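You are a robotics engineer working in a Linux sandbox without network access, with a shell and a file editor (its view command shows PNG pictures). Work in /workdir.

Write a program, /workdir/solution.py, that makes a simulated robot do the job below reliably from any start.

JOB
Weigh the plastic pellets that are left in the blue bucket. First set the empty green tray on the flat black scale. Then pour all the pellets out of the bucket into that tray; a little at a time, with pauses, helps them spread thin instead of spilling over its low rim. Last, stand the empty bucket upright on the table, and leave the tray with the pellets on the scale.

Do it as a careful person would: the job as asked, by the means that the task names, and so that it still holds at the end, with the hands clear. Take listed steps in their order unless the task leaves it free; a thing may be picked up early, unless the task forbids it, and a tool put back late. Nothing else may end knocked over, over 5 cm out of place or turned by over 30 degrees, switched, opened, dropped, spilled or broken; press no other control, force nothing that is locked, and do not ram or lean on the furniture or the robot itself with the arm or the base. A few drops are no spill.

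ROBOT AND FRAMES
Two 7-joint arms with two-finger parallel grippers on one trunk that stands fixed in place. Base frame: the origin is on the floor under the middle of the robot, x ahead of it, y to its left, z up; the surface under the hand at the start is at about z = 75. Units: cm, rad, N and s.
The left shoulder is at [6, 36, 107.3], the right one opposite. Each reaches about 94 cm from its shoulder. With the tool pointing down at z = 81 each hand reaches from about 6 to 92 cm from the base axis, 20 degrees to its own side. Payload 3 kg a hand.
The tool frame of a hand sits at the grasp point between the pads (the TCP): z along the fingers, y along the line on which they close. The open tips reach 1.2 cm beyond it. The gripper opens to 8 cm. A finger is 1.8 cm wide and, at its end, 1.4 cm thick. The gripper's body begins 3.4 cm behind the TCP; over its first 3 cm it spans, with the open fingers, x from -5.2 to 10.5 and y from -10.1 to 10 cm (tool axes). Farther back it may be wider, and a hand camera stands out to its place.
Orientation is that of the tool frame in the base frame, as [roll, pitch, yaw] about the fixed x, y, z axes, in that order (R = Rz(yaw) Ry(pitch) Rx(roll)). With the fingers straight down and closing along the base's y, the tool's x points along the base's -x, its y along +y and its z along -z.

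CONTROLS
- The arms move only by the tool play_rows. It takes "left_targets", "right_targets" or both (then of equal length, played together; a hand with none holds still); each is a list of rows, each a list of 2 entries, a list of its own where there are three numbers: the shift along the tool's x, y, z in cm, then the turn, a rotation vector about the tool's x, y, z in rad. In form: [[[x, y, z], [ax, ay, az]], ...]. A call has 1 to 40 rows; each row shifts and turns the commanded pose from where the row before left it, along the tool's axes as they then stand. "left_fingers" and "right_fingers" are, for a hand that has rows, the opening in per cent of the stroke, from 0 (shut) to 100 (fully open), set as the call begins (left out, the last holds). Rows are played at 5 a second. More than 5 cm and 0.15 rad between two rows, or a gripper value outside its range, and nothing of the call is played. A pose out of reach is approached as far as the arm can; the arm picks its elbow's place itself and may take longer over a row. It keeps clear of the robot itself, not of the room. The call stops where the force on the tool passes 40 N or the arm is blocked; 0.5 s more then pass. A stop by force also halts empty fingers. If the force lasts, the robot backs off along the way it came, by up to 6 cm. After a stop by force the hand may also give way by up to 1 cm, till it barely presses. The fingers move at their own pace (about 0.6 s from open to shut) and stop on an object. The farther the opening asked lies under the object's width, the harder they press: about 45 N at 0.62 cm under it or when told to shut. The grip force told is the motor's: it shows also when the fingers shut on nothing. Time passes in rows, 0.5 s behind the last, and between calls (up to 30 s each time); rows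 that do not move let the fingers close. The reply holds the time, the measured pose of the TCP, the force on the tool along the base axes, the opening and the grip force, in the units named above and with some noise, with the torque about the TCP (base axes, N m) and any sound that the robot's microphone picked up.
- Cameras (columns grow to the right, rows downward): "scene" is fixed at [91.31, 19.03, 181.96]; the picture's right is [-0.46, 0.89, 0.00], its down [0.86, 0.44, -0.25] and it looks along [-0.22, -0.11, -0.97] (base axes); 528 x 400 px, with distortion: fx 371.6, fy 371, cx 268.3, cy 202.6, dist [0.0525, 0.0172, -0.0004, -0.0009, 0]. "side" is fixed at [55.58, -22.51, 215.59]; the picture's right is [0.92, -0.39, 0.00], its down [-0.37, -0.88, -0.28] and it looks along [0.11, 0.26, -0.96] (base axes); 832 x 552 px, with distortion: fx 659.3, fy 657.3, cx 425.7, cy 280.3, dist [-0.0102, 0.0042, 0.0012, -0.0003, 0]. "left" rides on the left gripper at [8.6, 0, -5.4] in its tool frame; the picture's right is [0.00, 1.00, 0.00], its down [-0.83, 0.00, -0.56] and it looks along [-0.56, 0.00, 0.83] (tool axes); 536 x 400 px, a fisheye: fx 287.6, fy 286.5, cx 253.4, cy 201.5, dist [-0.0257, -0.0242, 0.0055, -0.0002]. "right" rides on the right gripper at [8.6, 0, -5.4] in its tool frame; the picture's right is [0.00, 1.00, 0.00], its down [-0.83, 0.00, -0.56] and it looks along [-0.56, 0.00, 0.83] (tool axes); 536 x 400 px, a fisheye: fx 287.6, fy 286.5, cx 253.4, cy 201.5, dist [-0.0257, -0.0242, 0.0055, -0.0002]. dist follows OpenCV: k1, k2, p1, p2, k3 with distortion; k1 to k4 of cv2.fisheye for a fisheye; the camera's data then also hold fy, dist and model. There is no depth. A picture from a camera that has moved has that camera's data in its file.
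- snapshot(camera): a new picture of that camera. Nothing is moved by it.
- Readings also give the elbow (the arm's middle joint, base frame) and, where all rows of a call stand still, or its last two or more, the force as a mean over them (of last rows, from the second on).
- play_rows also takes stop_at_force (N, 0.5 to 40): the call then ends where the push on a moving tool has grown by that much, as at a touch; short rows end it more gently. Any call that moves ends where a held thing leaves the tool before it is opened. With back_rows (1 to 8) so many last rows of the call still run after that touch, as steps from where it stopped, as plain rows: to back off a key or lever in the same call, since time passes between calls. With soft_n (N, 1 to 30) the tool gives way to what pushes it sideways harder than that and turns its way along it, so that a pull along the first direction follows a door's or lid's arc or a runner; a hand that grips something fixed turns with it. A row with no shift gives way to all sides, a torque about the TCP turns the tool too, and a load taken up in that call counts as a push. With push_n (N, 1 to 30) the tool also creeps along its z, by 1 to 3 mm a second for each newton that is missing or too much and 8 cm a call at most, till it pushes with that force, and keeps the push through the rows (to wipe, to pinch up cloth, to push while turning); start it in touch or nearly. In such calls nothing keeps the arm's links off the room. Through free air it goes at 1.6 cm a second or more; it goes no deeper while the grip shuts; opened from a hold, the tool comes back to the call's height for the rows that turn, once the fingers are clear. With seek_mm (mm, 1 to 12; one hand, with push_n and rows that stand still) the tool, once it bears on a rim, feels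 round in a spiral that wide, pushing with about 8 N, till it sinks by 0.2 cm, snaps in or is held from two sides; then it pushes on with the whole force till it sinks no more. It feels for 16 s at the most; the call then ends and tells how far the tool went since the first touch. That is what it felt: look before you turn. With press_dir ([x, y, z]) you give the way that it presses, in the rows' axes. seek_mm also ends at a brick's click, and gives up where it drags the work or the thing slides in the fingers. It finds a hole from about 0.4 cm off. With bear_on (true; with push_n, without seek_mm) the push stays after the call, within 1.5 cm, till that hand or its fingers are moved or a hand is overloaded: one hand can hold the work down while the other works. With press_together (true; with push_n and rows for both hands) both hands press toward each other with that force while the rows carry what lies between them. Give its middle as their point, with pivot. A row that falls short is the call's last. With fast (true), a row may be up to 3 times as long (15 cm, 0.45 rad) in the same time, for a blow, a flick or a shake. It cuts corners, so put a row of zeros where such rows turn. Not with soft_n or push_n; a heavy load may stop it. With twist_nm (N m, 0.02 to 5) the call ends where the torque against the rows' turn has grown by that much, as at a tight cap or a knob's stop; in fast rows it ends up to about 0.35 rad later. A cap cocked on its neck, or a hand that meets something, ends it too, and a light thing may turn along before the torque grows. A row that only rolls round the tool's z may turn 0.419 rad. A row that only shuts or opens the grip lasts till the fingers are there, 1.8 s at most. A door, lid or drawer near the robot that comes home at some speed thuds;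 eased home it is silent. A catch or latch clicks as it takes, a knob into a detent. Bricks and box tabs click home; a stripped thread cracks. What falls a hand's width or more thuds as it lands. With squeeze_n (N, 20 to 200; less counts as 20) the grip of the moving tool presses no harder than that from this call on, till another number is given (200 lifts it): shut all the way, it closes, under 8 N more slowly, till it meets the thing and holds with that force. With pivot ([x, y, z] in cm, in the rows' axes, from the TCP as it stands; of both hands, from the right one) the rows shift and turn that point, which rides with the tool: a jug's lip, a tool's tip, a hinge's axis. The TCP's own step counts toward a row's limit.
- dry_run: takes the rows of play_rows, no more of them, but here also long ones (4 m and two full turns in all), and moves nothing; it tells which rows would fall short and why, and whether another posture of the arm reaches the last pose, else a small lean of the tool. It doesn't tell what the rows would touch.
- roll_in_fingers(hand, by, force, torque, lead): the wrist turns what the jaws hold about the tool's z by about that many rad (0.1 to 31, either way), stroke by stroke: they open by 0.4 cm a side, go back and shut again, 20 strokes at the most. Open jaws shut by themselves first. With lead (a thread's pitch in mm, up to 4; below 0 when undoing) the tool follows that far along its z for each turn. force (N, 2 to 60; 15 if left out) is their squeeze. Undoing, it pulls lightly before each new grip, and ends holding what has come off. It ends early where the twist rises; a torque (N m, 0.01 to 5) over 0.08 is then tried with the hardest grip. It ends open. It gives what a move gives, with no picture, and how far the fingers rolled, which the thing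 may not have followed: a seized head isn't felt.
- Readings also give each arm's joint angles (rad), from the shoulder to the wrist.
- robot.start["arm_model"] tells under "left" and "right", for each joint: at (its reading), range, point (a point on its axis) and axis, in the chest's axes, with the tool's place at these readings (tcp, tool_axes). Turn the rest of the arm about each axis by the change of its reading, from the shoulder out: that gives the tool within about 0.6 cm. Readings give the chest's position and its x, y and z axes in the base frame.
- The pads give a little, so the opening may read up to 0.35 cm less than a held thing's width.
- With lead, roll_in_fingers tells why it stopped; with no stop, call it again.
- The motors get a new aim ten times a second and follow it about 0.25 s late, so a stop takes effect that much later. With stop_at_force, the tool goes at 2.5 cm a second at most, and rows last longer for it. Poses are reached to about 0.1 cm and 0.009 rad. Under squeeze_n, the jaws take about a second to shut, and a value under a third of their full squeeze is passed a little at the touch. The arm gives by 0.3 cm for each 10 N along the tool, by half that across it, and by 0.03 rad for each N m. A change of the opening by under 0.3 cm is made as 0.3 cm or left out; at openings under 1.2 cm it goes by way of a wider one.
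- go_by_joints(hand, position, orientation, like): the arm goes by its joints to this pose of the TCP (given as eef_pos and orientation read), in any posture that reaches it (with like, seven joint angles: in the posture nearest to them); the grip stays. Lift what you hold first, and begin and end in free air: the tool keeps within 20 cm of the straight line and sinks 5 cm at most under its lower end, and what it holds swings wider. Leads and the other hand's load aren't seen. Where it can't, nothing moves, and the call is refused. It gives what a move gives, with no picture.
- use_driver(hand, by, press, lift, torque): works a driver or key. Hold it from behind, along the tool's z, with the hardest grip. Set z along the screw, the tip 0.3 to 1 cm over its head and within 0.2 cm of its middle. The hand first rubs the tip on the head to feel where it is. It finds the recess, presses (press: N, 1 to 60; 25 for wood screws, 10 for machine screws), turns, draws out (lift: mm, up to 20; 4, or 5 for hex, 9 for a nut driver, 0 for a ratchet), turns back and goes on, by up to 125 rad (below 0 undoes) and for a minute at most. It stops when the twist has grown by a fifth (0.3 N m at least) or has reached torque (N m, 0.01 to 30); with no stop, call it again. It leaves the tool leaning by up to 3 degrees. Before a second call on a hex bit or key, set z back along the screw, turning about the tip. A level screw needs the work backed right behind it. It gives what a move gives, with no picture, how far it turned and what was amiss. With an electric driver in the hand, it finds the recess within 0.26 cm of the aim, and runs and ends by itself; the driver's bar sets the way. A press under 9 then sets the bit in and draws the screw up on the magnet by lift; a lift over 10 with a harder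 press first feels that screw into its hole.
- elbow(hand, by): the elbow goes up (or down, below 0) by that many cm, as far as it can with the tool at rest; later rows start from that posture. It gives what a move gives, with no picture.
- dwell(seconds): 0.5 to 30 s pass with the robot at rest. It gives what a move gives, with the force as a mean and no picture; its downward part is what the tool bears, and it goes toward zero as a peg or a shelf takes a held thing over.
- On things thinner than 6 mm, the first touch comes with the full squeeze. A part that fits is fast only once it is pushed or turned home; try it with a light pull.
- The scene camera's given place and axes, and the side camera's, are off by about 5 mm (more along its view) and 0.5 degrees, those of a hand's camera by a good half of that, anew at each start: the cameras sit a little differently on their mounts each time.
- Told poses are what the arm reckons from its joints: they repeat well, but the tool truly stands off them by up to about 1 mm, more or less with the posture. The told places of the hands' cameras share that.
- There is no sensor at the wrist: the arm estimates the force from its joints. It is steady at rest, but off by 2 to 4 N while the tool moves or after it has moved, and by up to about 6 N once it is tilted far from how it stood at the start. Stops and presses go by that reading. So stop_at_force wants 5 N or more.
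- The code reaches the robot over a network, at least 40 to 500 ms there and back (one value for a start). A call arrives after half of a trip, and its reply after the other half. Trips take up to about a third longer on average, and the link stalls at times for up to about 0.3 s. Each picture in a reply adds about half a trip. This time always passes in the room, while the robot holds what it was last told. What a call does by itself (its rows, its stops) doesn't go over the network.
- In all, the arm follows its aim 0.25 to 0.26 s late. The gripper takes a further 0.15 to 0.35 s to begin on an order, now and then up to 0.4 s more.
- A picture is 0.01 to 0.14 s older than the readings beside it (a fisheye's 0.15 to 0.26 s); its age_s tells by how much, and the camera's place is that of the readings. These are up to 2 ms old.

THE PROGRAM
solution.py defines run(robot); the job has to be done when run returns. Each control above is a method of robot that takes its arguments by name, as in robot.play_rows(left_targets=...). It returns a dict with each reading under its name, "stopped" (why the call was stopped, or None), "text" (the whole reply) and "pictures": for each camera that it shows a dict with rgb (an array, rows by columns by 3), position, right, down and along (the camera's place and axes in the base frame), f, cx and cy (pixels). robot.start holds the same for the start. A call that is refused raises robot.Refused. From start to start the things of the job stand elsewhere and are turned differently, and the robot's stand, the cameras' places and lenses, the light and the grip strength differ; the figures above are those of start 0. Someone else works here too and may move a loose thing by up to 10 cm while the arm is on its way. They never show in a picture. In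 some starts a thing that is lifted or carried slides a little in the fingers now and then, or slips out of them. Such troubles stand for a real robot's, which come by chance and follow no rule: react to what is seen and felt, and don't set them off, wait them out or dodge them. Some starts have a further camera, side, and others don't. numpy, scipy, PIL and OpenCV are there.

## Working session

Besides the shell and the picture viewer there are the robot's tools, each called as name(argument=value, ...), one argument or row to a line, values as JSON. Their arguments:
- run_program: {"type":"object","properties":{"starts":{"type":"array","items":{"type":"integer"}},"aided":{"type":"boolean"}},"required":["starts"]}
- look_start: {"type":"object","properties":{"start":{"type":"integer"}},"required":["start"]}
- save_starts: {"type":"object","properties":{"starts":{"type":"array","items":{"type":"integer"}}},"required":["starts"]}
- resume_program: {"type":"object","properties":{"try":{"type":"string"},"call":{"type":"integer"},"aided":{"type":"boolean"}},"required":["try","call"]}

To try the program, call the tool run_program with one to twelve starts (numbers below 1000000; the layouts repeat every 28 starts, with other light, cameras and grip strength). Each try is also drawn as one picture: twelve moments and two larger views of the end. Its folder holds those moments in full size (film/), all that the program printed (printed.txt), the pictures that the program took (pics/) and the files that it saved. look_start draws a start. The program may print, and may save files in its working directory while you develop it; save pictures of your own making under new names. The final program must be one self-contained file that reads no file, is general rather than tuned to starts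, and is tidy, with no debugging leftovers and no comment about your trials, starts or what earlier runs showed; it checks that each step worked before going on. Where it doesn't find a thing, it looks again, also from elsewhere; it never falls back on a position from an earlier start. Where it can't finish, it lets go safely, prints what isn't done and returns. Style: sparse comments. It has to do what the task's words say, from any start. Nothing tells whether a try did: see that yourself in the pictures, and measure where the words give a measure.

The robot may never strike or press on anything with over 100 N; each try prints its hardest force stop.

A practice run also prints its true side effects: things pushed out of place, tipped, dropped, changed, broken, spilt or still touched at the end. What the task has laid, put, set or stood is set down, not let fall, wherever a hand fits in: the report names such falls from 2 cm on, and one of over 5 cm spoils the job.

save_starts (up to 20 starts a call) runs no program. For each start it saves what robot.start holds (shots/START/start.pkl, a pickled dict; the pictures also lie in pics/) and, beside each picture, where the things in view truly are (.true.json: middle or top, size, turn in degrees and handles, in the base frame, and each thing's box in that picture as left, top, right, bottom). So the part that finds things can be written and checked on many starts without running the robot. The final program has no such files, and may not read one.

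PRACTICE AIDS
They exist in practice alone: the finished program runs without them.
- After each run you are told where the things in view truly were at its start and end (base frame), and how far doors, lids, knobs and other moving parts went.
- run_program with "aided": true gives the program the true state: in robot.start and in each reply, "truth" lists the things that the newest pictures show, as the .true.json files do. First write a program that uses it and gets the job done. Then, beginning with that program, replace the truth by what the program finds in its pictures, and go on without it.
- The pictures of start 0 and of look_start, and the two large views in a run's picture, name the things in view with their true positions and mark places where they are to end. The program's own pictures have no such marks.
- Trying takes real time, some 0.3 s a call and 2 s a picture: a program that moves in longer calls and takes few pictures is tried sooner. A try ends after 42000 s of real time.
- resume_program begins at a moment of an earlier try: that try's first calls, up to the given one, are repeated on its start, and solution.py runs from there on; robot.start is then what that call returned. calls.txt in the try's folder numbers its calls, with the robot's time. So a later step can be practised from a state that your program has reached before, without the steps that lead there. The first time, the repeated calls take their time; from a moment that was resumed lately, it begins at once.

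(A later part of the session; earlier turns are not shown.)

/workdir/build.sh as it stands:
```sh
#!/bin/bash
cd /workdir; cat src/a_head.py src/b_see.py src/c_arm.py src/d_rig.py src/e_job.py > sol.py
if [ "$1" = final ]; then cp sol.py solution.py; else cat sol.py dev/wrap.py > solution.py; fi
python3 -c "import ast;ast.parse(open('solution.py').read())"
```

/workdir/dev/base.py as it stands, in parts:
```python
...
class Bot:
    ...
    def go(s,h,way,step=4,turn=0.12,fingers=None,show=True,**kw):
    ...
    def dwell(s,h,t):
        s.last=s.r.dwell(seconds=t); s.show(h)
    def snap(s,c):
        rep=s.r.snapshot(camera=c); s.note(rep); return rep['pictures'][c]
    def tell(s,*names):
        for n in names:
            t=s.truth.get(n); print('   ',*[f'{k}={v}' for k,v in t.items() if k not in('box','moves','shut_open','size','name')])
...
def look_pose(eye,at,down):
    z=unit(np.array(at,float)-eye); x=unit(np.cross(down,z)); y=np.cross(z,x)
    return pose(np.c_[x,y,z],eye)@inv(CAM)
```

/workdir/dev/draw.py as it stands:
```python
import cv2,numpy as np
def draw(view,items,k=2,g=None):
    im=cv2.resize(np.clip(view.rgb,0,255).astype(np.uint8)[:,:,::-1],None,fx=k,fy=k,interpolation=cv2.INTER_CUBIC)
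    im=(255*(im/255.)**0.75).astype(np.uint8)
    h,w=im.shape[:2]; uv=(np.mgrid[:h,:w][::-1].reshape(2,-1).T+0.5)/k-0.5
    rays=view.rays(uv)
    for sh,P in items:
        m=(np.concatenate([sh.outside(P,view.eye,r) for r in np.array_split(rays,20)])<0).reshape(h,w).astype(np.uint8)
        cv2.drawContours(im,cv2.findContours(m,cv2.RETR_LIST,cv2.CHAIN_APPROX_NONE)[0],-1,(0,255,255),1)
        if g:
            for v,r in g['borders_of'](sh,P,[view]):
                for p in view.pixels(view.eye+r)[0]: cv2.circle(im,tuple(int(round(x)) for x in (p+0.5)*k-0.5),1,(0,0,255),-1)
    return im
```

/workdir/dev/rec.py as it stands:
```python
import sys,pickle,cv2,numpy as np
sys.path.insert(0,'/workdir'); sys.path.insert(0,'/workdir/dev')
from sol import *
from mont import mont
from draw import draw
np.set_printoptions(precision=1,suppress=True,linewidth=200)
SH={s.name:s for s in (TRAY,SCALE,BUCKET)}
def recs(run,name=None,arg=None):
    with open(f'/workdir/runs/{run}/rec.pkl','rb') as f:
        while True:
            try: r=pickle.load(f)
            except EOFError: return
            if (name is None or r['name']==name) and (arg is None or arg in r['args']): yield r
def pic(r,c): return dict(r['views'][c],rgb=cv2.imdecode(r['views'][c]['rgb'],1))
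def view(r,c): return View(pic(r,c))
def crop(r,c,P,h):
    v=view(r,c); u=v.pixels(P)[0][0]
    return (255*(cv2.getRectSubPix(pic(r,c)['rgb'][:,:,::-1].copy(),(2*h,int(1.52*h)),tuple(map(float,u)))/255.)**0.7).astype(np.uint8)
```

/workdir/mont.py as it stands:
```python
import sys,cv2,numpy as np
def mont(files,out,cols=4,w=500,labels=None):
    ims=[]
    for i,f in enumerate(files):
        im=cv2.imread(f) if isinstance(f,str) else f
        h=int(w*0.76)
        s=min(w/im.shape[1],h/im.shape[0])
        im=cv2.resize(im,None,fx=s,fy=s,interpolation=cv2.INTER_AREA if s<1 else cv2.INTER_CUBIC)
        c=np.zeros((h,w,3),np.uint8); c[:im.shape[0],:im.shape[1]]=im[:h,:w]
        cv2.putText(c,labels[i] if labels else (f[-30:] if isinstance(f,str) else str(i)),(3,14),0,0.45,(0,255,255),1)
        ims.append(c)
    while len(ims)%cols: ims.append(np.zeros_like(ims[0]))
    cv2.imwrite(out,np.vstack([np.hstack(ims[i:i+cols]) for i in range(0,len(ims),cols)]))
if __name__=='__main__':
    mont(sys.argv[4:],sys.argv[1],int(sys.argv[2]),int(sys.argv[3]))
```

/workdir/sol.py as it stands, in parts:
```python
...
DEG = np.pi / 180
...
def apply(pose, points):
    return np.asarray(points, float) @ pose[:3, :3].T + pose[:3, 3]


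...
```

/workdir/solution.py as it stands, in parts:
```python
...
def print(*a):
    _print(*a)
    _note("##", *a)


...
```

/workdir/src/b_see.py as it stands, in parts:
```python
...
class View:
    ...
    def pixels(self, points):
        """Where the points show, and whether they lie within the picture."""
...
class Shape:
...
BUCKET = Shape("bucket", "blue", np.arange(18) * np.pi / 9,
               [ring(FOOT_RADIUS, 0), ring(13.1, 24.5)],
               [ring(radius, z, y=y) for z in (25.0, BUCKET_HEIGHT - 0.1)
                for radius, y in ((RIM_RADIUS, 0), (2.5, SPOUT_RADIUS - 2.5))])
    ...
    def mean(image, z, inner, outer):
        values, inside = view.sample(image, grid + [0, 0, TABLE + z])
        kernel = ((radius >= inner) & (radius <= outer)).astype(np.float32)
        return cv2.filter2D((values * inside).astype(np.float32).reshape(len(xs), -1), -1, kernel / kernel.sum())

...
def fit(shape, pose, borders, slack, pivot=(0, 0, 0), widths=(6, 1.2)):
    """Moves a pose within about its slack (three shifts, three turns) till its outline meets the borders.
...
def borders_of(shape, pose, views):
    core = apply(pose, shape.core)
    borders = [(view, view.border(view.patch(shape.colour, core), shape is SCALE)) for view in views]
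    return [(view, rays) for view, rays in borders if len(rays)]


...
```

View /workdir/v/a.png

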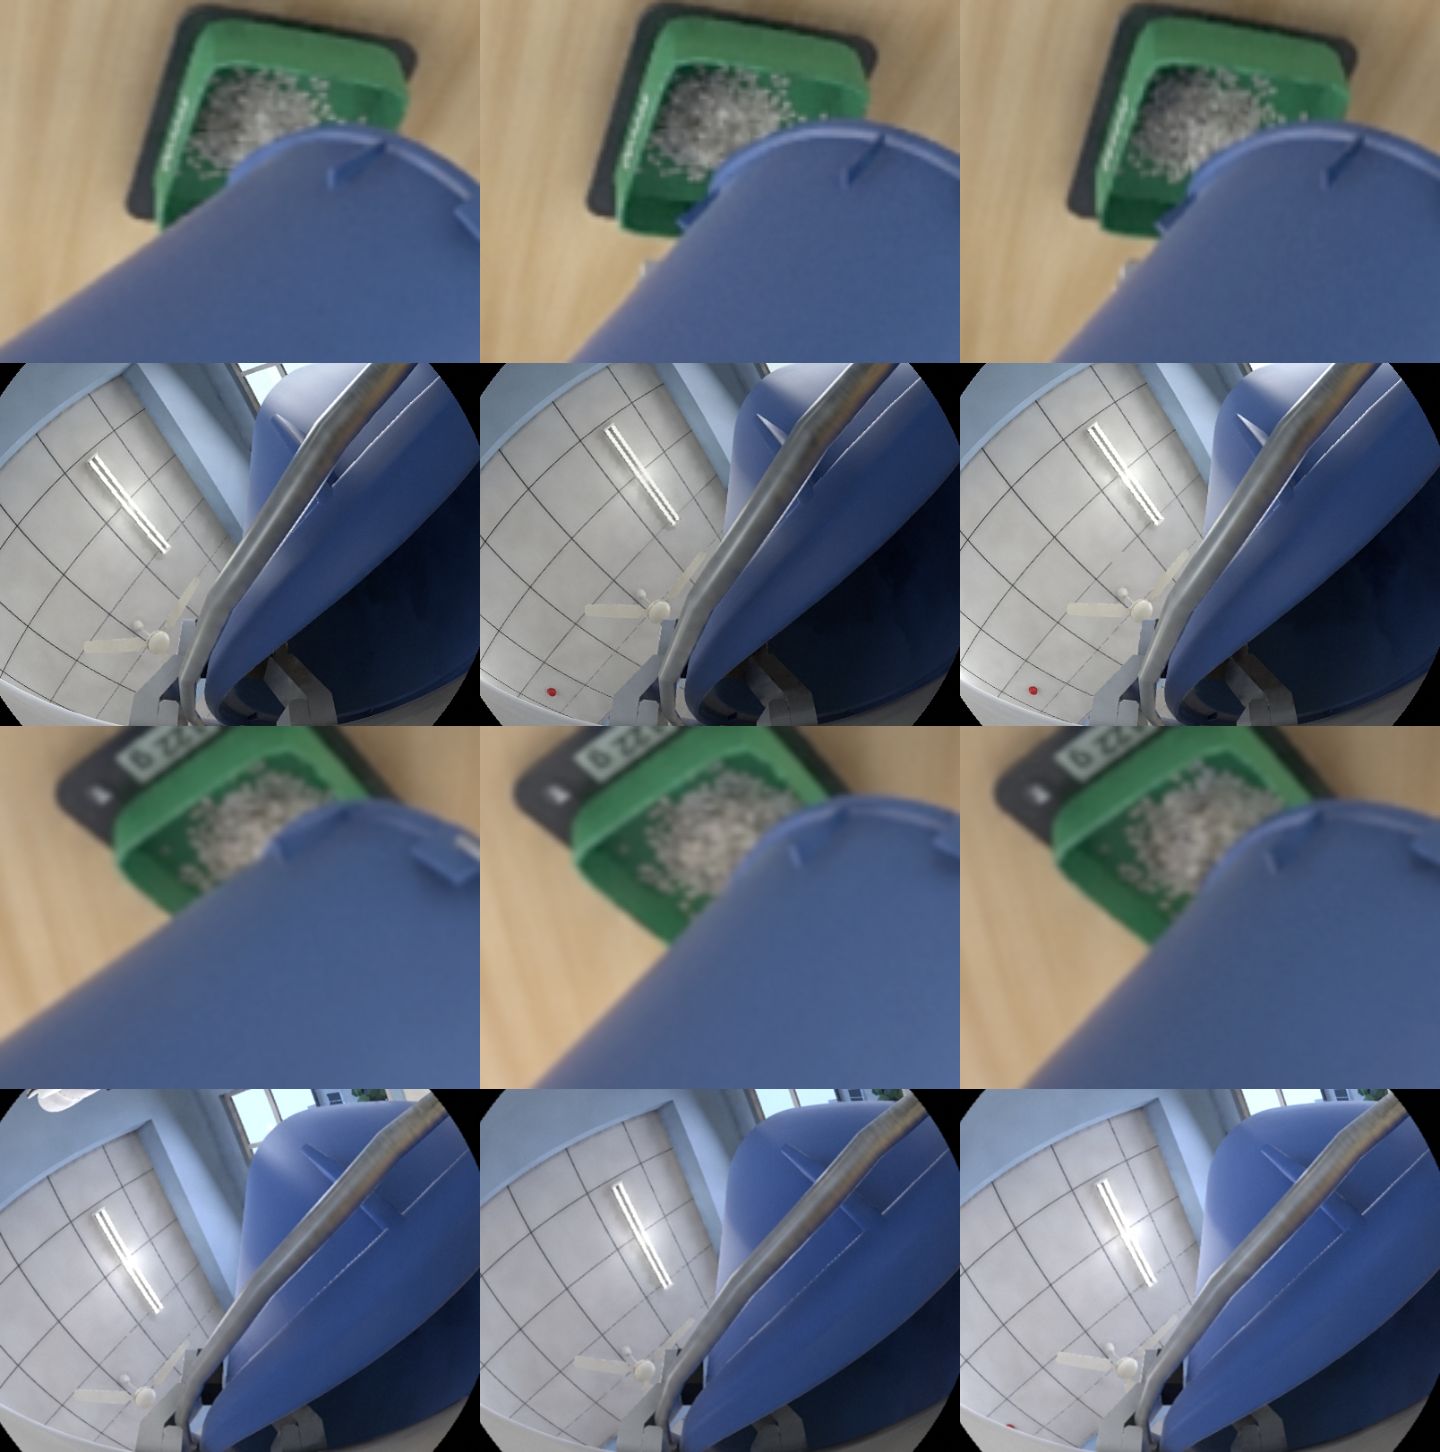

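```bash
cd /workdir && for r in runs/0*; do echo $r $(cat $r/notes.txt $r/printed.txt 2>/dev/null | grep -E "pellets_in_bucket|plan_pour" | sed -E 's/.*pellets_in_bucket: /P/; s/.*plan_pour: .*(True|False), /plan /' | tr '\n' ' ') maxtilt $(cat $r/notes.txt $r/printed.txt 2>/dev/null| grep -oE "ERR.* tilt [0-9]+" | awk '{print $NF}' | sort -n | tail -1); done; ls dev; ls v | head -30
```

```text
runs/003_start0 maxtilt
runs/004_start5 maxtilt
runs/005_start0 maxtilt
runs/006_start0 maxtilt
runs/007_start0 maxtilt
runs/008_start0 maxtilt
runs/009_start0 plan 0, 0) P0 P0 maxtilt 127
runs/010_start1 plan 7, 0) P0 P0 maxtilt 127
runs/010_start13 plan 0, 8) P0 P0 maxtilt 126
runs/010_start22 [108 133s] plan_pour: None plan 0, 0) P0 P0 maxtilt 127
runs/010_start23 plan -7, 0) P0 P0 maxtilt 126
runs/010_start24 plan 38, 16) P0 P0 maxtilt 125
runs/010_start7 [33 53s] plan_pour: None plan 7, 0) P0 P0 maxtilt 127
runs/011_start13 plan 0, 8) plan 0, 8) plan 0, 8) plan 0, 8) plan 0, 8) plan 0, 8) plan 0, 8) plan 0, 8) P0 P0 maxtilt 137
runs/011_start2 plan 0, 0) P0 P0 maxtilt 136
runs/011_start22 [36 46s] plan_pour: None plan 0, 0) P0 P0 maxtilt 137
runs/011_start3 plan 0, 0) maxtilt 161
runs/011_start4 plan 0, 0) P0 P0 maxtilt 137
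runs/011_start5 plan 22, 8) P0 P0 maxtilt 136
runs/011_start6 plan 0, 0) plan 0, 0) P0 P0 maxtilt 136
runs/011_start8 plan 0, 0) P0 P0 maxtilt 135
runs/012_start3 plan 0, 0) P2 plan 0, 0) P0 P0 maxtilt 136
runs/012_start6 plan -7, 0) P4 plan -7, 0) P0 P0 maxtilt 137
base.py
c1.py
c2.py
c3.py
c4.py
cam.py
common.py
draw.py
e1.py
e2.py
e3.py
k1.py
k2.py
o1.py
o2.py
o3.py
p1.py
p2.py
rec.py
wrap.py
a.png
b.png
```

```bash
cd /workdir && grep -E "see_grip: bucket|plan_pour|update: tray" runs/012_start6/notes.txt | sed -n 1,34p | cut -c1-190; grep right_targets runs/012_start6/log.txt | cut -c1-220 | sed -n 10,22p; cat dev/e3.py | head -50
```

```text
[0 0s] update: tray [ 67.8 -28.   77. ] yaw -0 tilt 0.0 ERR [-0.2 -0.   0. ] -0 tilt 0 cov 1.0
[7 12s] update: tray [ 68.3 -28.1  77. ] yaw -0 tilt 0.0 ERR [ 0.3 -0.1  0. ] -0 tilt 0 cov 1.0
[35 48s] update: tray [54.2  2.2 78.8] yaw 35 tilt 0.0 ERR [-0.1 -0.1  0. ] -0 tilt 0 cov 1.0
[38 52s] plan_pour: (array([69.8, 30.1]), False, -7, 0)
[54 73s] see_grip: bucket [70.2 29.6 90.7] yaw 0 tilt 2.1 ERR [-0.6  0.4 -0.1] 5 tilt 2 cov 0.83 w 0.47 grip [ -6.3 -11.4  23.2] [-2.  1. -1.] bail [-6.   0.8 -1.4]
[58 77s] update: tray [53.7  2.  78.8] yaw 34 tilt 0.0 ERR [-0.6 -0.3  0. ] -1 tilt 0 cov 1.0
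[63 83s] see_grip: bucket [ 64.1  12.9 100.4] yaw -3 tilt 25.9 ERR [-0.4  0.4 -0.1] 6 tilt 26 cov 0.92 w 0.39 grip [ -6.4 -11.2  23.4] [ 0. -1. -1.] bail [-6.   0.6 -1.5]
[63 83s] update: tray [53.6  2.1 78.8] yaw 35 tilt 0.0 ERR [-0.7 -0.2  0. ] -0 tilt 0 cov 0.96
[68 89s] see_grip: bucket [58.4 -1.2 99.5] yaw -5 tilt 56.4 ERR [ 0.1 -0.7 -0.7] 4 tilt 57 cov 0.88 w 0.39 grip [ -6.8 -11.2  24.4] [ 1. -1. -2.] bail [-6.   0.6 -1.4]
[68 89s] update: tray [53.6  2.1 78.8] yaw 35 tilt 0.0 ERR [-0.7 -0.2  0. ] 0 tilt 0 cov 0.88
[73 94s] see_grip: bucket [53.  -8.4 98.6] yaw -9 tilt 84.3 ERR [ 0.4 -0.8 -0.4] 1 tilt 85 cov 1.0 w 0.4 grip [ -7.  -11.2  24.3] [ 2. -3. -2.] bail [-5.9  0.6 -1.4]
[73 94s] update: tray [53.6  2.1 78.8] yaw 34 tilt 0.0 ERR [-0.7 -0.2  0. ] -1 tilt 0 cov 0.58
[78 99s] see_grip: bucket [ 52.6 -10.4  98.7] yaw -8 tilt 92.5 ERR [ 0.3 -0.9 -0.1] 0 tilt 93 cov 0.92 w 0.42 grip [ -7.1 -11.2  24.3] [ 2. -3. -2.] bail [-5.9  0.6 -1.4]
[78 99s] update: tray [53.6  2.  78.8] yaw 33 tilt 0.0 ERR [-0.7 -0.3  0. ] -2 tilt 0 cov 0.62
[83 104s] see_grip: bucket [ 52.5 -11.3  98.5] yaw -7 tilt 97.1 ERR [ 0.3 -0.8 -0.1] -0 tilt 97 cov 0.75 w 0.45 grip [ -7.1 -11.2  24.1] [ 3. -3. -2.] bail [-6.   0.6 -1.6]
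[88 108s] see_grip: bucket [ 52.6 -11.9  98.2] yaw -7 tilt 97.7 ERR [ 0.5 -0.7 -0.4] -0 tilt 100 cov 0.92 w 0.47 grip [ -7.1 -11.2  24.3] [ 5. -4. -3.] bail [-5.9  0.6 -1.6]
[93 114s] see_grip: bucket [ 52.4 -11.6  98.7] yaw -8 tilt 100.7 ERR [ 0.5 -0.8 -0.2] -2 tilt 102 cov 0.96 w 0.49 grip [ -7.2 -11.2  24.2] [ 6. -5. -3.] bail [-6.   0.5 -1.6]
[98 119s] see_grip: bucket [ 52.4 -11.2  99. ] yaw -7 tilt 102.4 ERR [ 0.4 -0.8 -0.1] -1 tilt 104 cov 0.96 w 0.52 grip [ -7.2 -11.2  24.2] [ 6. -4. -3.] bail [-5.9  0.6 -1.6]
[103 123s] see_grip: bucket [ 52.5 -10.6  99. ] yaw -8 tilt 102.9 ERR [ 0.5 -0.7 -0.3] -2 tilt 105 cov 1.0 w 0.55 grip [ -7.3 -11.2  24.1] [ 7. -5. -3.] bail [-6.   0.5 -1.6]
[108 128s] see_grip: bucket [ 52.5 -10.4  99.7] yaw -8 tilt 106.5 ERR [ 0.5 -0.7 -0.1] -2 tilt 108 cov 1.0 w 0.56 grip [ -7.3 -11.2  24.1] [ 7. -5. -3.] bail [-6.   0.5 -1.6]
[113 132s] see_grip: bucket [52.6 -9.9 99.8] yaw -7 tilt 107.9 ERR [ 0.5 -0.7 -0.1] -2 tilt 109 cov 1.0 w 0.56 grip [ -7.2 -11.2  24. ] [ 6. -5. -3.] bail [-6.   0.5 -1.6]
[118 136s] see_grip: bucket [ 52.6  -9.6 100.1] yaw -7 tilt 109.3 ERR [ 0.4 -0.8  0. ] -2 tilt 110 cov 1.0 w 0.56 grip [ -7.2 -11.3  24.1] [ 6. -5. -3.] bail [-6.   0.5 -1.6]
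[123 141s] see_grip: bucket [ 52.8  -8.9 100.1] yaw -8 tilt 110.1 ERR [ 0.6 -0.7 -0.2] -2 tilt 111 cov 1.0 w 0.56 grip [ -7.2 -11.3  24. ] [ 7. -5. -3.] bail [-6.   0.5 -1.5]
[128 145s] see_grip: bucket [ 52.8  -8.4 100.4] yaw -8 tilt 111.8 ERR [ 0.6 -0.6 -0.1] -3 tilt 113 cov 1.0 w 0.56 grip [ -7.3 -11.3  24. ] [ 7. -5. -3.] bail [-6.   0.5 -1.6]
[133 149s] see_grip: bucket [ 52.9  -8.  100.6] yaw -8 tilt 113.7 ERR [ 0.6 -0.6 -0.1] -3 tilt 115 cov 1.0 w 0.56 grip [ -7.2 -11.4  23.9] [ 7. -5. -4.] bail [-6.   0.5 -1.6]
[138 153s] see_grip: bucket [ 52.9  -7.5 100.7] yaw -8 tilt 114.7 ERR [ 0.6 -0.6 -0.1] -3 tilt 116 cov 1.0 w 0.56 grip [ -7.3 -11.4  23.8] [ 6. -6. -4.] bail [-6.   0.5 -1.5]
[143 157s] see_grip: bucket [ 52.9  -7.3 101.3] yaw -7 tilt 117.9 ERR [ 0.4 -0.9  0.3] -3 tilt 117 cov 0.96 w 0.56 grip [ -7.1 -11.4  23.9] [ 5. -5. -3.] bail [-6.   0.5 -1.6]
[148 161s] see_grip: bucket [ 52.9  -6.7 101.2] yaw -7 tilt 118.3 ERR [ 0.3 -0.9  0.4] -2 tilt 118 cov 0.96 w 0.56 grip [ -7.  -11.4  24. ] [ 5. -4. -3.] bail [-6.   0.5 -1.5]
[153 166s] see_grip: bucket [ 53.6  -2.1 101.9] yaw -7 tilt 127.6 ERR [ 0.4 -0.5  0.3] -2 tilt 126 cov 1.0 w 0.56 grip [ -6.9 -11.5  23.5] [ 5. -3. -3.] bail [-6.   0.6 -1.6]
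[158 171s] see_grip: bucket [ 54.2   2.3 101.7] yaw -8 tilt 135.8 ERR [ 0.3 -0.3 -0. ] -4 tilt 135 cov 1.0 w 0.56 grip [ -6.8 -11.5  23.4] [ 6. -4. -3.] bail [-6.   0.5 -1.6]
[165 180s] see_grip: bucket [ 54.1   2.  102.3] yaw -8 tilt 137.2 ERR [ 0.2 -0.5  0.1] -4 tilt 137 cov 1.0 w 0.56 grip [ -6.8 -11.5  23.5] [ 5. -4. -3.] bail [-6.   0.5 -1.5]
[170 185s] see_grip: bucket [ 52.4 -12.2 100.2] yaw -8 tilt 99.5 ERR [ 0.4 -0.7 -0.5] -1 tilt 101 cov 0.96 w 0.54 grip [ -7.  -11.5  24.1] [ 7. -5. -4.] bail [-6.   0.6 -1.6]
[175 190s] see_grip: bucket [56.3 -4.9 99.7] yaw -6 tilt 70.6 ERR [ 0.6 -0.8 -0.7] 3 tilt 71 cov 0.92 w 0.4 grip [ -7.1 -11.5  24.4] [ 1. -4. -3.] bail [-6.   0.6 -1.2]
[180 196s] see_grip: bucket [ 63.7  12.1 100. ] yaw -3 tilt 28.8 ERR [ 0.7 -0.4 -1.2] 4 tilt 29 cov 0.83 w 0.4 grip [ -7.  -11.5  24.7] [ 1. -4. -4.] bail [-6.   0.6 -1.1]
30 play_rows {'right_targets': 1, 'right_fingers': 30} 41.0 [58.19, -3.29, 79.25] [0.2, 0.3, 0.8] [-0.09, -0.06, -0.22] 2.4 0.0 [0.323, 0.639, 0.229, 1.97, -0.229, 0.52, 0.096]
32 play_rows {'right_targets': 6} 44.4 [58.26, -3.28, 88.8] [-0.9, 0.0, -0.2] [0.11, -0.33, -0.16] 2.4 0.1 [0.279, 0.445, 0.286, 1.995, -0.159, 0.688, 0.051]
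33 play_rows {'right_targets': 10, 'right_fingers': 100} 47.1 [50.78, -3.98, 100.52] [-0.2, -1.7, 0.9] [0.12, -0.19, -0.22] 8.0 0.1 [0.321, 0.084, 0.304, 2.149, -0.031, 0.911, 0.646]
39 play_rows {'right_targets': 11, 'right_fingers': 100} 56.0 [27.31, -2.07, 117.17] [-1.3, -0.5, -0.2] [0.07, -0.31, -0.06] 8.0 0.1 [0.483, -0.668, 0.513, 2.405, 0.077, 1.196, 1.03]
198 play_rows {'right_targets': 4, 'right_fingers': 100} 221.2 [27.39, -9.8, 117.21] [-0.7, 0.9, 0.6] [-0.15, -0.11, -0.18] 8.0 0.0 [0.569, -0.881, 0.325, 2.587, 0.065, 1.204, 0.745]
357 play_rows {'right_targets': 10, 'right_fingers': 100} 384.7 [50.96, -3.89, 100.52] [-0.2, -0.6, 0.7] [0.1, -0.15, -0.22] 8.0 0.0 [0.365, 0.091, 0.26, 2.136, -0.03, 0.918, 0.639]
def run(robot):
    b=Bot(robot)
    GR=pose(rv([np.radians(7),0,0])@DOWN,[0,-14.0,23.7]); LIP=np.array([0,14.8,26.3])
    def at(th,lip):
        R=rv([-np.radians(th),0,0]); return pose(R,np.array(lip)-R@LIP)@GR
    lip=np.array([71.1,6.5,83.3])
    b.cmd['left']=at(130,lip)
    T=look_pose(np.array([39,22,84.]),[71,9,75],[0,0,1]); print(T[:3,3])
    b.go('right',[T],fingers=100); b.r.dwell(seconds=0.6); b.snap('right')
    lip=np.array([71.1,8,83.3])
    for th in (136,142):
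        b.go('left',[at(t,lip) for t in (th-3,th)],step=1,turn=0.02); b.r.dwell(seconds=1); b.snap('right'); b.tell('bucket')
    for a in (0.5,1,1.5,2,2.4):
        b.go('left',[at(142,lip+[0,s*a,0]) for s in (1,-1,1,-1,1,-1,0,0,0)],step=5); b.snap('right'); b.tell('bucket')
```

```bash
cd /workdir && cat dev/base.py; sed -n 150,165p runs/012_start3/log.txt | cut -c1-200; grep -E "^\[(15[0-9]|16[0-9]) " runs/012_start3/notes.txt | cut -c1-200;  grep right_targets runs/012_start3/log.txt | cut -c1-220 | sed -n 12,16p; grep "update: tray" runs/012_start3/notes.txt | sed -n 3p
```

```text
import pickle
import numpy as np, cv2
from scipy.spatial.transform import Rotation as Rot

def unit(v): v=np.asarray(v,float); return v/np.linalg.norm(v)
def rz(a): return Rot.from_rotvec([0,0,a]).as_matrix()
def rv(v): return Rot.from_rotvec(v).as_matrix()
def pose(R,p):
    T=np.eye(4); T[:3,:3]=R; T[:3,3]=p; return T
DOWN=np.diag([-1.,1,-1])
inv=np.linalg.inv
class Bot:
    def __init__(s,robot):
        s.r=robot; s.last=robot.start; s.log=[]
        s.cmd={h:s.meas(h) for h in('left','right')}
        s.truth={}; s.note(robot.start)
    def note(s,rep):
        for t in rep.get('truth',[]) or []: s.truth[t['name']]=t
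    def meas(s,h): return pose(Rot.from_euler('xyz',s.last[h+'_orientation']).as_matrix(),s.last[h+'_eef_pos'])
    def rows(s,T0,way,step,turn):
        rows=[]
        for T1 in way:
            d=T1[:3,3]-T0[:3,3]; w=Rot.from_matrix(T0[:3,:3].T@T1[:3,:3]).as_rotvec()
            n=max(1,int(np.ceil(max(np.linalg.norm(d)/step,np.linalg.norm(w)/turn))))
            for i in range(n):
                R=T0[:3,:3]@rv(w*i/n)
                rows.append([(R.T@d/n).tolist(),(w/n).tolist()])
            T0=T1
        return rows
    def go(s,h,way,step=4,turn=0.12,fingers=None,show=True,**kw):
        if isinstance(way,np.ndarray): way=[way]
        rows=s.rows(s.cmd[h],way,step,turn)
        if fingers is not None: kw[h+'_fingers']=fingers
        for i in range(0,len(rows),40):
            s.last=s.r.play_rows(**{h+'_targets':rows[i:i+40]},**kw); s.note(s.last)
            if s.last['stopped']: break
        s.cmd[h]=s.meas(h) if s.last['stopped'] or 'out of reach' in s.last['text'] else way[-1]
        for l in s.last['text'].split('\n'):
            if not l.startswith(('time','left_','right_','chest','left joints allow','right joints allow')): print('  !!',l)
        if show: s.show(h,way[-1])
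        return s.last
    def grip(s,h,f,n=1,**kw): return s.go(h,[s.cmd[h]]*n,fingers=f,**kw)
    def show(s,h,T=None):
        L=s.last; e=inv(T if T is not None else s.cmd[h])@s.meas(h)
        print(f"t={L['time']} {h} p={L[h+'_eef_pos']} err={np.round(e[:3,3],2)} {np.round(Rot.from_matrix(e[:3,:3]).as_rotvec(),3)} F={L[h+'_wrist_force']} M={L[h+'_torque']} w={L[h+'_gripper_width']} g={L[h+'_grip_force']} q={np.round(L[h+'_joint angles'],2).tolist()}")
    def dwell(s,h,t):
        s.last=s.r.dwell(seconds=t); s.show(h)
    def snap(s,c):
        rep=s.r.snapshot(camera=c); s.note(rep); return rep['pictures'][c]
    def tell(s,*names):
        for n in names:
            t=s.truth.get(n); print('   ',*[f'{k}={v}' for k,v in t.items() if k not in('box','moves','shut_open','size','name')])
CAM=pose(np.array([[0,1,0],[-0.8276,0,-0.5613],[-0.5613,0,0.8276]]).T,[8.6,0,-5.4])
def look_pose(eye,at,down):
    z=unit(np.array(at,float)-eye); x=unit(np.cross(down,z)); y=np.cross(z,x)
    return pose(np.c_[x,y,z],eye)@inv(CAM)
150 dwell {'seconds': 0.5} 176.4
151 snapshot {'camera': 'left'} 176.4
152 snapshot {'camera': 'right'} 176.4
153 snapshot {'camera': 'scene'} 176.4
154 play_rows {'left_targets': 9} 180.2 [62.54, 8.99, 101.66] [-2.4, 2.3, -9.3] [0.22, 0.34, 0.07] 0.76 23.3 [-0.147, 0.827, 0.332, 1.951, 2.002, 2.063, -1.564]
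155 dwell {'seconds': 0.5} 181.4
156 snapshot {'camera': 'left'} 181.4
157 snapshot {'camera': 'right'} 181.4
158 snapshot {'camera': 'scene'} 181.4
159 play_rows {'left_targets': 3} 184.0 [62.56, 9.0, 101.61] [-2.7, 3.6, -8.9] [0.38, 0.47, 0.03] 0.76 23.1 [-0.148, 0.836, 0.333, 1.944, 2.002, 2.072, -1.567]
160 play_rows {'left_targets': 10} 186.8 [62.52, 9.03, 101.61] [-3.8, 2.9, -8.0] [0.45, 0.36, -0.01] 0.76 22.8 [-0.161, 0.84, 0.346, 1.946, 1.991, 2.065, -1.573]
161 play_rows {'left_targets': 10} 189.5 [62.5, 9.01, 101.6] [-2.6, 3.2, -10.6] [0.28, 0.27, -0.05] 0.76 22.9 [-0.152, 0.838, 0.339, 1.946, 1.997, 2.07, -1.569]
162 dwell {'seconds': 0.5} 190.8
163 snapshot {'camera': 'left'} 190.8
164 snapshot {'camera': 'right'} 190.8
165 snapshot {'camera': 'scene'} 190.8
[153 176s] see_grip: bucket [ 68.4 -11.7 102.1] yaw -0 tilt 127.6 ERR [-0.2 -0.1  0.4] 1 tilt 127 cov 1.0 w 0.74 grip [ -5.9 -11.4  24.4] [ 6. -7. -1.] bail [-6.8  1.7 -1.6]
[158 181s] see_grip: bucket [ 68.5  -7.  101.9] yaw -0 tilt 136.4 ERR [-0.2 -0.   0.4] 1 tilt 136 cov 1.0 w 0.76 grip [ -6.  -11.4  24.5] [ 7. -7. -1.] bail [-6.8  1.6 -1.6]
[165 191s] see_grip: bucket [ 68.4  -7.  102. ] yaw -0 tilt 136.8 ERR [-0.3 -0.   0.3] 1 tilt 136 cov 1.0 w 0.76 grip [ -6.  -11.4  24.5] [ 7. -7. -1.] bail [-6.8  1.6 -1.6]
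33 play_rows {'right_targets': 7, 'right_fingers': 100} 47.1 [64.7, -11.21, 100.6] [-0.6, 1.7, 0.0] [-0.02, -0.04, 0.03] 7.96 0.0 [0.297, 0.326, 0.113, 1.806, -0.044, 1.007, 0.429]
39 play_rows {'right_targets': 12, 'right_fingers': 100} 56.6 [37.46, -23.7, 117.71] [-0.2, 3.3, 0.3] [-0.16, 0.0, 0.01] 7.96 0.1 [0.326, -0.949, 0.066, 2.69, -0.023, 1.047, 0.211]
198 play_rows {'right_targets': 3, 'right_fingers': 100} 235.1 [37.59, -23.66, 117.83] [0.9, 2.3, 0.3] [-0.26, 0.06, -0.1] 7.96 0.1 [0.325, -0.944, 0.068, 2.683, -0.023, 1.051, 0.211]
357 play_rows {'right_targets': 11, 'right_fingers': 100} 408.0 [65.13, -11.37, 100.48] [0.7, 0.9, 0.4] [-0.24, 0.0, 0.0] 7.96 0.0 [0.264, 0.34, 0.147, 1.785, -0.059, 1.019, 0.438]
[35 48s] update: tray [68.5 -7.  78.8] yaw 0 tilt 0.0 ERR [-0.1 -0.1  0. ] 0 tilt 0 cov 1.0
```

```bash
cd /workdir && cat > dev/e4.py <<'E'
def run(robot):
    b=Bot(robot)
    H=b.cmd['left'].copy()
    T=look_pose(np.array([37,8,83.]),[68.5,-7,76],[0,0,1]); print(T[:3,3])
    M=T.copy(); M[:3,3]=[38,-10,100]
    b.go('right',[M,T],fingers=100); b.r.dwell(seconds=0.6); b.snap('right')
    def off(v):
        X=H.copy(); X[:3,3]+=v; return X
    for a in (1.1,1.6,2.0,2.4,2.4):
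        b.go('left',[off([0,s*a,0]) for s in (1,-1)*4+(0,0)],step=5); b.r.dwell(seconds=0.6); b.snap('right'); b.tell('bucket')
E
cat dev/base.py dev/e4.py > solution.py
```

```text
(no output)
```

resume_program(
  try="012_start3",
  call=159,
  aided=true,
)

```text
start 3: the program ran to its end; ended at 212 s after 18 calls; force stops 0; side effects: bucket tipped; bucket is still touched; bucket/bail is still touched; picture: runs/013_start3/film.png
truly, at the start (base frame, cm): finished parts tray middle [68.0, -33.0, 77.0], turned 0.0 degrees; pellet scale middle [70.0, -7.0, 75.9], turned 90.0 degrees; bucket middle [58.7, 20.0, 88.2], turned -85.0 degrees; aisle row first table top top [139.0, -3.0, 75.0], turned 0.0 degrees; bucket handle middle [45.5, 18.9, 98.8], turned to 93.0 degrees (shut 93.0, open -93.0)
truly, at the end (base frame, cm): finished parts tray middle [68.6, -6.9, 78.8], turned 0.0 degrees; pellet scale middle [70.0, -7.0, 75.9], turned 90.0 degrees; bucket middle [68.4, -7.0, 100.0], turned -2.0 degrees; aisle row first table top top [139.0, -3.0, 75.0], turned 0.0 degrees; bucket handle middle [69.1, 11.7, 101.4], turned to 80.4 degrees (shut 93.0, open -93.0); pellet scale tare button middle [78.6, -1.5, 76.9], slid to -0.0 (shut 0.0, open 0.2)
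truly, parts that move: bucket handle turns from 93 (shut) to -93 (open) degrees: 93 at the start, 80.3 to 93 on the way, 80.4 at the end; pellet scale tare button slides from 0 (shut) to 2 (open) mm: -0 at the start, -0 to -0 on the way, -0 at the end
[45.95513719  3.73564896 85.17783085]
t=187.5 right p=[45.9, 3.75, 85.27] err=[-0.02 -0.01 -0.1 ] [-0.004 -0.     0.002] F=[-0.9, 1.6, 0.3] M=[-0.08, -0.11, -0.17] w=7.96 g=0.1 q=[-1.1, -0.88, 2.05, 2.27, -0.07, 0.39, 1.66]
t=192.0 left p=[62.48, 8.98, 101.6] err=[ 0.07 -0.03 -0.  ] [-0.  0.  0.] F=[-3.5, 2.5, -9.3] M=[0.23, 0.48, -0.11] w=0.76 g=23.2 q=[-0.16, 0.84, 0.35, 1.95, 1.99, 2.06, -1.57]
    centre=[68.7, -7.0, 101.7] yaw=-1.0 tilt=136 foot_top_z=[82.4, 121.0]
t=196.5 left p=[62.54, 9.0, 101.56] err=[ 0.01  0.01 -0.04] [-0.  0.  0.] F=[-4.7, 3.6, -9.5] M=[0.34, 0.43, -0.02] w=0.76 g=22.8 q=[-0.16, 0.84, 0.34, 1.94, 1.99, 2.07, -1.57]
    centre=[68.7, -6.9, 101.6] yaw=-1.0 tilt=136 foot_top_z=[82.3, 121.0]
t=200.9 left p=[62.53, 9.06, 101.58] err=[-0.01 -0.04 -0.06] [0.    0.002 0.001] F=[-4.6, 3.2, -9.3] M=[0.34, 0.51, 0.13] w=0.78 g=23.2 q=[-0.15, 0.84, 0.34, 1.95, 2.0, 2.07, -1.57]
    centre=[68.4, -7.0, 101.3] yaw=-2.0 tilt=134 foot_top_z=[82.0, 120.5]
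t=205.4 left p=[62.52, 9.05, 101.57] err=[ 0.01 -0.03 -0.06] [-0.     0.001  0.002] F=[-1.9, 3.0, -9.7] M=[0.45, 0.45, -0.07] w=0.8 g=23.3 q=[-0.15, 0.84, 0.34, 1.95, 2.0, 2.07, -1.57]
    centre=[68.4, -7.1, 101.2] yaw=-2.0 tilt=134 foot_top_z=[81.9, 120.5]
t=210.0 left p=[62.54, 9.01, 101.62] err=[-0.   -0.03  0.  ] [0.001 0.002 0.001] F=[-3.1, 3.8, -7.5] M=[0.51, 0.44, -0.11] w=0.8 g=23.1 q=[-0.16, 0.84, 0.34, 1.95, 1.99, 2.07, -1.57]
    centre=[68.3, -7.1, 100.9] yaw=-2.0 tilt=133 foot_top_z=[81.6, 120.1]
```

```bash
cd /workdir && ls runs/013_start3/pics | tail -14; cat > /tmp/a.py <<'E'
import sys,glob,cv2,numpy as np
sys.path.insert(0,'/workdir')
from mont import mont
f=sorted(glob.glob(f'/workdir/runs/{sys.argv[1]}/pics/*right.png'))[-int(sys.argv[2]):]
mont([(255*(cv2.imread(x)[60:290,110:410][::-1,::-1]/255.)**0.6).astype(np.uint8) for x in f],'/workdir/v/a.png',3,600)
E
python3 /tmp/a.py 013_start3 6
```

```text
189_right.json
189_right.png
192_right.json
192_right.png
196_right.json
196_right.png
199_right.json
199_right.png
202_right.json
202_right.png
206_right.json
206_right.png
```

View /workdir/v/a.png

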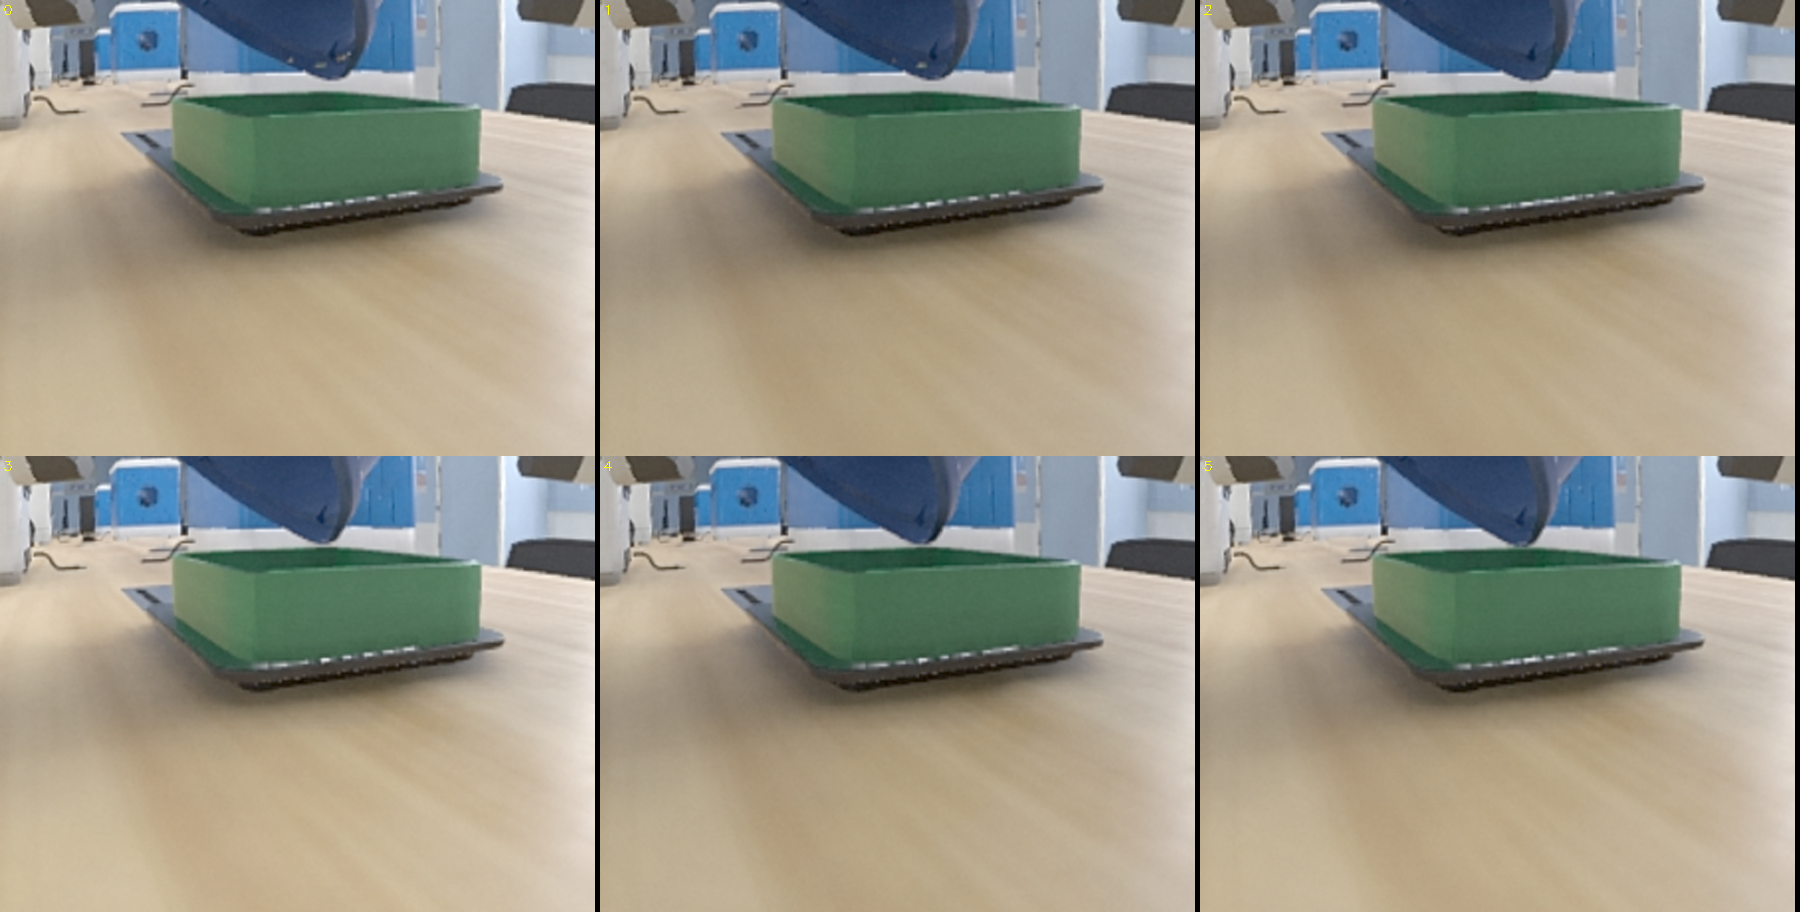

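```bash
cd /workdir && ./build.sh && cat > dev/g1.py <<'E'
import sys; sys.path.insert(0,'/workdir/dev')
from rec import *
ims=[]
for run in sys.argv[1:]:
    R=list(recs(run,'see_grip','bucket'))
    g={k:R[0]['grip'] for k in 'ab'}
    for i,r in enumerate(R[:27]):
        if 7<i<19 and i%5: continue
        V=[view(r,c) for c in('left','right','scene')]; t=r['truth']['bucket']; o=[r['n'],t['tilt']]
        for k in 'ab':
            pose=r['hands']['left']@inv(g[k])
            B=borders_of(BUCKET,pose,V[k=='a':])
            pose,_,met=fit(BUCKET,pose,B,(0.25,0.1,0.4,0.1,0.04,0.01),g[k][:3,3],(10,3,1.2))
            g[k]=inv(pose)@r['hands']['left']
            o+=['|',apply(pose,[0,0,13.22])-t['centre'],round(np.arccos(pose[2,2])/DEG-t['tilt']),g[k][:3,3],np.round([m.mean() for m in met],2).tolist()]
        print(*o)
        if i in(0,1,2,3,20,25):
            im=pic(r,'left')['rgb'][:,:,::-1].copy(); v,rays=B[0]
            for u,m in zip(v.pixels(v.eye+rays*10)[0],met[0]): cv2.circle(im,tuple(np.rint(u).astype(int)),2,(0,255,0) if m else (0,0,255),-1)
            u,ins=v.pixels(apply(pose,BUCKET.corners))
            for p in u[ins]: cv2.circle(im,tuple(np.rint(p).astype(int)),2,(0,255,255),-1)
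            ims.append(im)
mont(ims,'/workdir/v/a.png',3,536)
E
python3 dev/g1.py 012_start3 012_start6
```

```text
54 1 | [-0. -0. -0.] 0 [ -6.1 -11.4  23.2] [0.53, 0.73] | [ 0.  -0.4  0.3] 0 [ -6.6 -11.5  22.8] [0.32, 0.54, 0.71]
63 27 | [ 0.1 -0.  -0. ] 0 [ -6.  -11.4  24.5] [0.6, 0.49] | [0.5 0.  0.5] 1 [ -6.7 -11.5  23.5] [0.22, 0.59, 0.5]
68 57 | [-0.2 -0.8 -0. ] 2 [ -6.1 -11.5  24.6] [0.39, 0.66] | [1.1 0.3 0. ] 0 [ -7.1 -11.7  24.1] [0.23, 0.35, 0.66]
73 82 | [ 0.2 -0.2 -0.1] 0 [ -6.3 -11.5  24.6] [0.53, 0.79] | [ 1.3  0.5 -0.9] -4 [ -7.1 -11.7  24.9] [0.13, 0.46, 0.79]
78 90 | [ 0.4 -0.1 -0.3] -1 [ -6.3 -11.5  24.8] [0.54, 0.85] | [ 1.3  0.3 -1. ] -3 [ -7.1 -11.7  25. ] [0.15, 0.46, 0.87]
83 97 | [ 0.2 -0.1  0. ] 0 [ -6.3 -11.5  24.4] [0.61, 0.93] | [ 1.  -0.1 -0.7] -2 [ -7.  -11.7  24.8] [0.22, 0.58, 0.92]
88 100 | [0.1 0.  0.1] 0 [ -6.2 -11.4  24.3] [0.63, 0.93] | [ 0.9 -0.1 -0.7] -2 [ -6.9 -11.8  24.7] [0.19, 0.61, 0.91]
93 101 | [0.1 0.1 0. ] 0 [ -6.1 -11.4  24.3] [0.62, 0.92] | [ 0.9 -0.1 -0.7] -1 [ -6.9 -11.8  24.8] [0.19, 0.6, 0.93]
108 106 | [0.1 0.  0.1] 0 [ -6.1 -11.4  24.3] [0.59, 0.94] | [ 0.9 -0.2 -0.6] -1 [ -7.  -11.8  24.7] [0.17, 0.59, 0.92]
133 113 | [-0.  -0.2  0.2] 0 [ -6.1 -11.4  24.5] [0.55, 0.95] | [ 1.  -0.3 -0.5] 0 [ -7.2 -11.9  24.5] [0.11, 0.55, 0.95]
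153 127 | [-0.2 -0.1  0.4] 1 [ -6.  -11.4  24.4] [0.56, 0.96] | [ 0.4 -0.2 -0.2] 0 [ -6.7 -11.7  24.3] [0.18, 0.57, 0.96]
158 136 | [-0.2 -0.1  0.4] 0 [ -6.  -11.4  24.4] [0.48, 0.96] | [ 0.6 -0.1 -0.2] -1 [ -6.8 -11.7  24.3] [0.15, 0.47, 0.96]
165 136 | [-0.2 -0.1  0.3] 1 [ -6.1 -11.4  24.4] [0.46, 0.95] | [ 0.6 -0.1 -0.3] 0 [ -6.8 -11.7  24.4] [0.14, 0.44, 0.94]
170 99 | [0. 0. 0.] 0 [ -6.2 -11.4  24.4] [0.61, 0.93] | [ 0.8  0.1 -0.4] 0 [ -6.9 -11.7  24.4] [0.18, 0.61, 0.93]
175 71 | [ 0.6  0.6 -0.6] -4 [ -6.2 -11.4  25. ] [0.42, 0.88] | [ 1.2  0.6 -0.9] -4 [ -7.  -11.7  25. ] [0.1, 0.42, 0.85]
180 33 | [ 0.2 -0.2 -0.3] -1 [ -6.1 -11.4  24.9] [0.59, 0.52] | [ 1.3  0.1 -0.2] 0 [ -7.1 -11.8  24.5] [0.24, 0.54, 0.52]
185 4 | [-0.  -0.1 -0.2] -1 [ -6.  -11.4  24.6] [0.63, 0.51] | [1.  0.4 0.2] -2 [ -6.9 -11.7  24.4] [0.23, 0.63, 0.52]
190 2 | [-0.1 -0.2 -0.3] 0 [ -6.  -11.5  24.5] [0.52, 0.52] | [1.2 0.4 0.3] -1 [ -7.  -11.8  24.4] [0.2, 0.47, 0.52]
54 2 | [-0.6  0.4 -0.1] 0 [ -6.3 -11.4  23.2] [0.54, 0.53] | [ 0.5  0.3 -0.4] 1 [ -7.1 -11.5  23.3] [0.14, 0.51, 0.52]
63 26 | [-0.4  0.4 -0.1] 0 [ -6.4 -11.2  23.4] [0.66, 0.57] | [ 0.1  0.2 -0.3] 0 [ -7.  -11.3  23.5] [0.3, 0.62, 0.58]
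68 57 | [ 0.1 -0.7 -0.7] -1 [ -6.8 -11.2  24.4] [0.36, 0.61] | [ 0.9 -0.5 -0.5] 0 [ -7.5 -11.4  23.9] [0.16, 0.31, 0.61]
73 85 | [ 0.4 -0.8 -0.4] -1 [ -7.  -11.2  24.3] [0.4, 0.91] | [ 0.5 -0.8 -0.5] -1 [ -7.1 -11.3  24.4] [0.12, 0.42, 0.9]
78 93 | [ 0.3 -0.9 -0.1] 0 [ -7.1 -11.2  24.3] [0.35, 0.66] | [ 0.6 -0.8 -0.5] -2 [ -7.2 -11.2  24.5] [0.17, 0.35, 0.66]
83 97 | [ 0.3 -0.8 -0.1] 0 [ -7.1 -11.2  24.1] [0.39, 0.61] | [ 0.6 -0.8 -0.5] -2 [ -7.4 -11.3  24.4] [0.15, 0.35, 0.58]
88 100 | [ 0.5 -0.7 -0.4] -2 [ -7.1 -11.2  24.3] [0.39, 0.64] | [ 0.6 -1.  -0.6] -2 [ -7.4 -11.4  24.5] [0.19, 0.35, 0.69]
93 102 | [ 0.5 -0.8 -0.2] -1 [ -7.2 -11.2  24.2] [0.36, 0.75] | [ 0.5 -1.2 -0.5] -2 [ -7.4 -11.4  24.6] [0.21, 0.33, 0.74]
108 108 | [ 0.4 -0.8 -0.1] -1 [ -7.2 -11.2  24.1] [0.41, 0.84] | [ 0.3 -1.3 -0.6] -3 [ -7.4 -11.5  24.7] [0.25, 0.32, 0.85]
133 115 | [ 0.4 -0.7  0.1] -1 [ -7.2 -11.3  24. ] [0.39, 0.86] | [ 0.5 -1.1 -0.3] -2 [ -7.6 -11.5  24.3] [0.16, 0.41, 0.86]
153 126 | [ 0.4 -0.5  0.3] 2 [ -7.1 -11.3  23.5] [0.5, 0.92] | [ 0.1 -1.1  0.4] 1 [ -7.1 -11.5  24. ] [0.22, 0.46, 0.9]
158 135 | [ 0.3 -0.3  0. ] 1 [ -7.  -11.3  23.4] [0.47, 0.96] | [-0.2 -0.9  0.4] 1 [ -6.8 -11.5  24. ] [0.29, 0.45, 0.96]
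165 137 | [ 0.2 -0.4  0.1] 0 [ -7.  -11.3  23.5] [0.47, 0.97] | [-0.1 -1.   0.5] 0 [ -6.9 -11.5  24.2] [0.34, 0.48, 0.96]
170 101 | [ 0.4 -0.7 -0.5] -1 [ -7.2 -11.3  24.1] [0.34, 0.79] | [ 0.3 -1.  -0.6] -2 [ -7.3 -11.4  24.4] [0.23, 0.32, 0.8]
175 71 | [ 0.6 -0.8 -0.7] 0 [ -7.3 -11.3  24.4] [0.35, 0.66] | [ 0.6 -0.6 -0.9] -1 [ -7.1 -11.5  24.6] [0.22, 0.39, 0.61]
180 29 | [ 0.7 -0.4 -1.2] 0 [ -7.3 -11.3  24.7] [0.44, 0.6] | [ 0.3 -0.4 -1.1] 0 [ -7.  -11.4  24.4] [0.3, 0.4, 0.61]
185 2 | [ 0.6 -0.1 -1.7] 1 [ -7.4 -11.3  24.8] [0.33, 0.58] | [ 0.7 -0.1 -0.3] 1 [ -7.1 -11.2  23.6] [0.27, 0.5, 0.58]
190 1 | [ 0.6  0.2 -0.9] 0 [ -7.2 -11.3  24.1] [0.48, 0.63] | [ 0.8 -0.1 -0. ] -1 [ -7.1 -11.2  23.2] [0.29, 0.51, 0.63]
```

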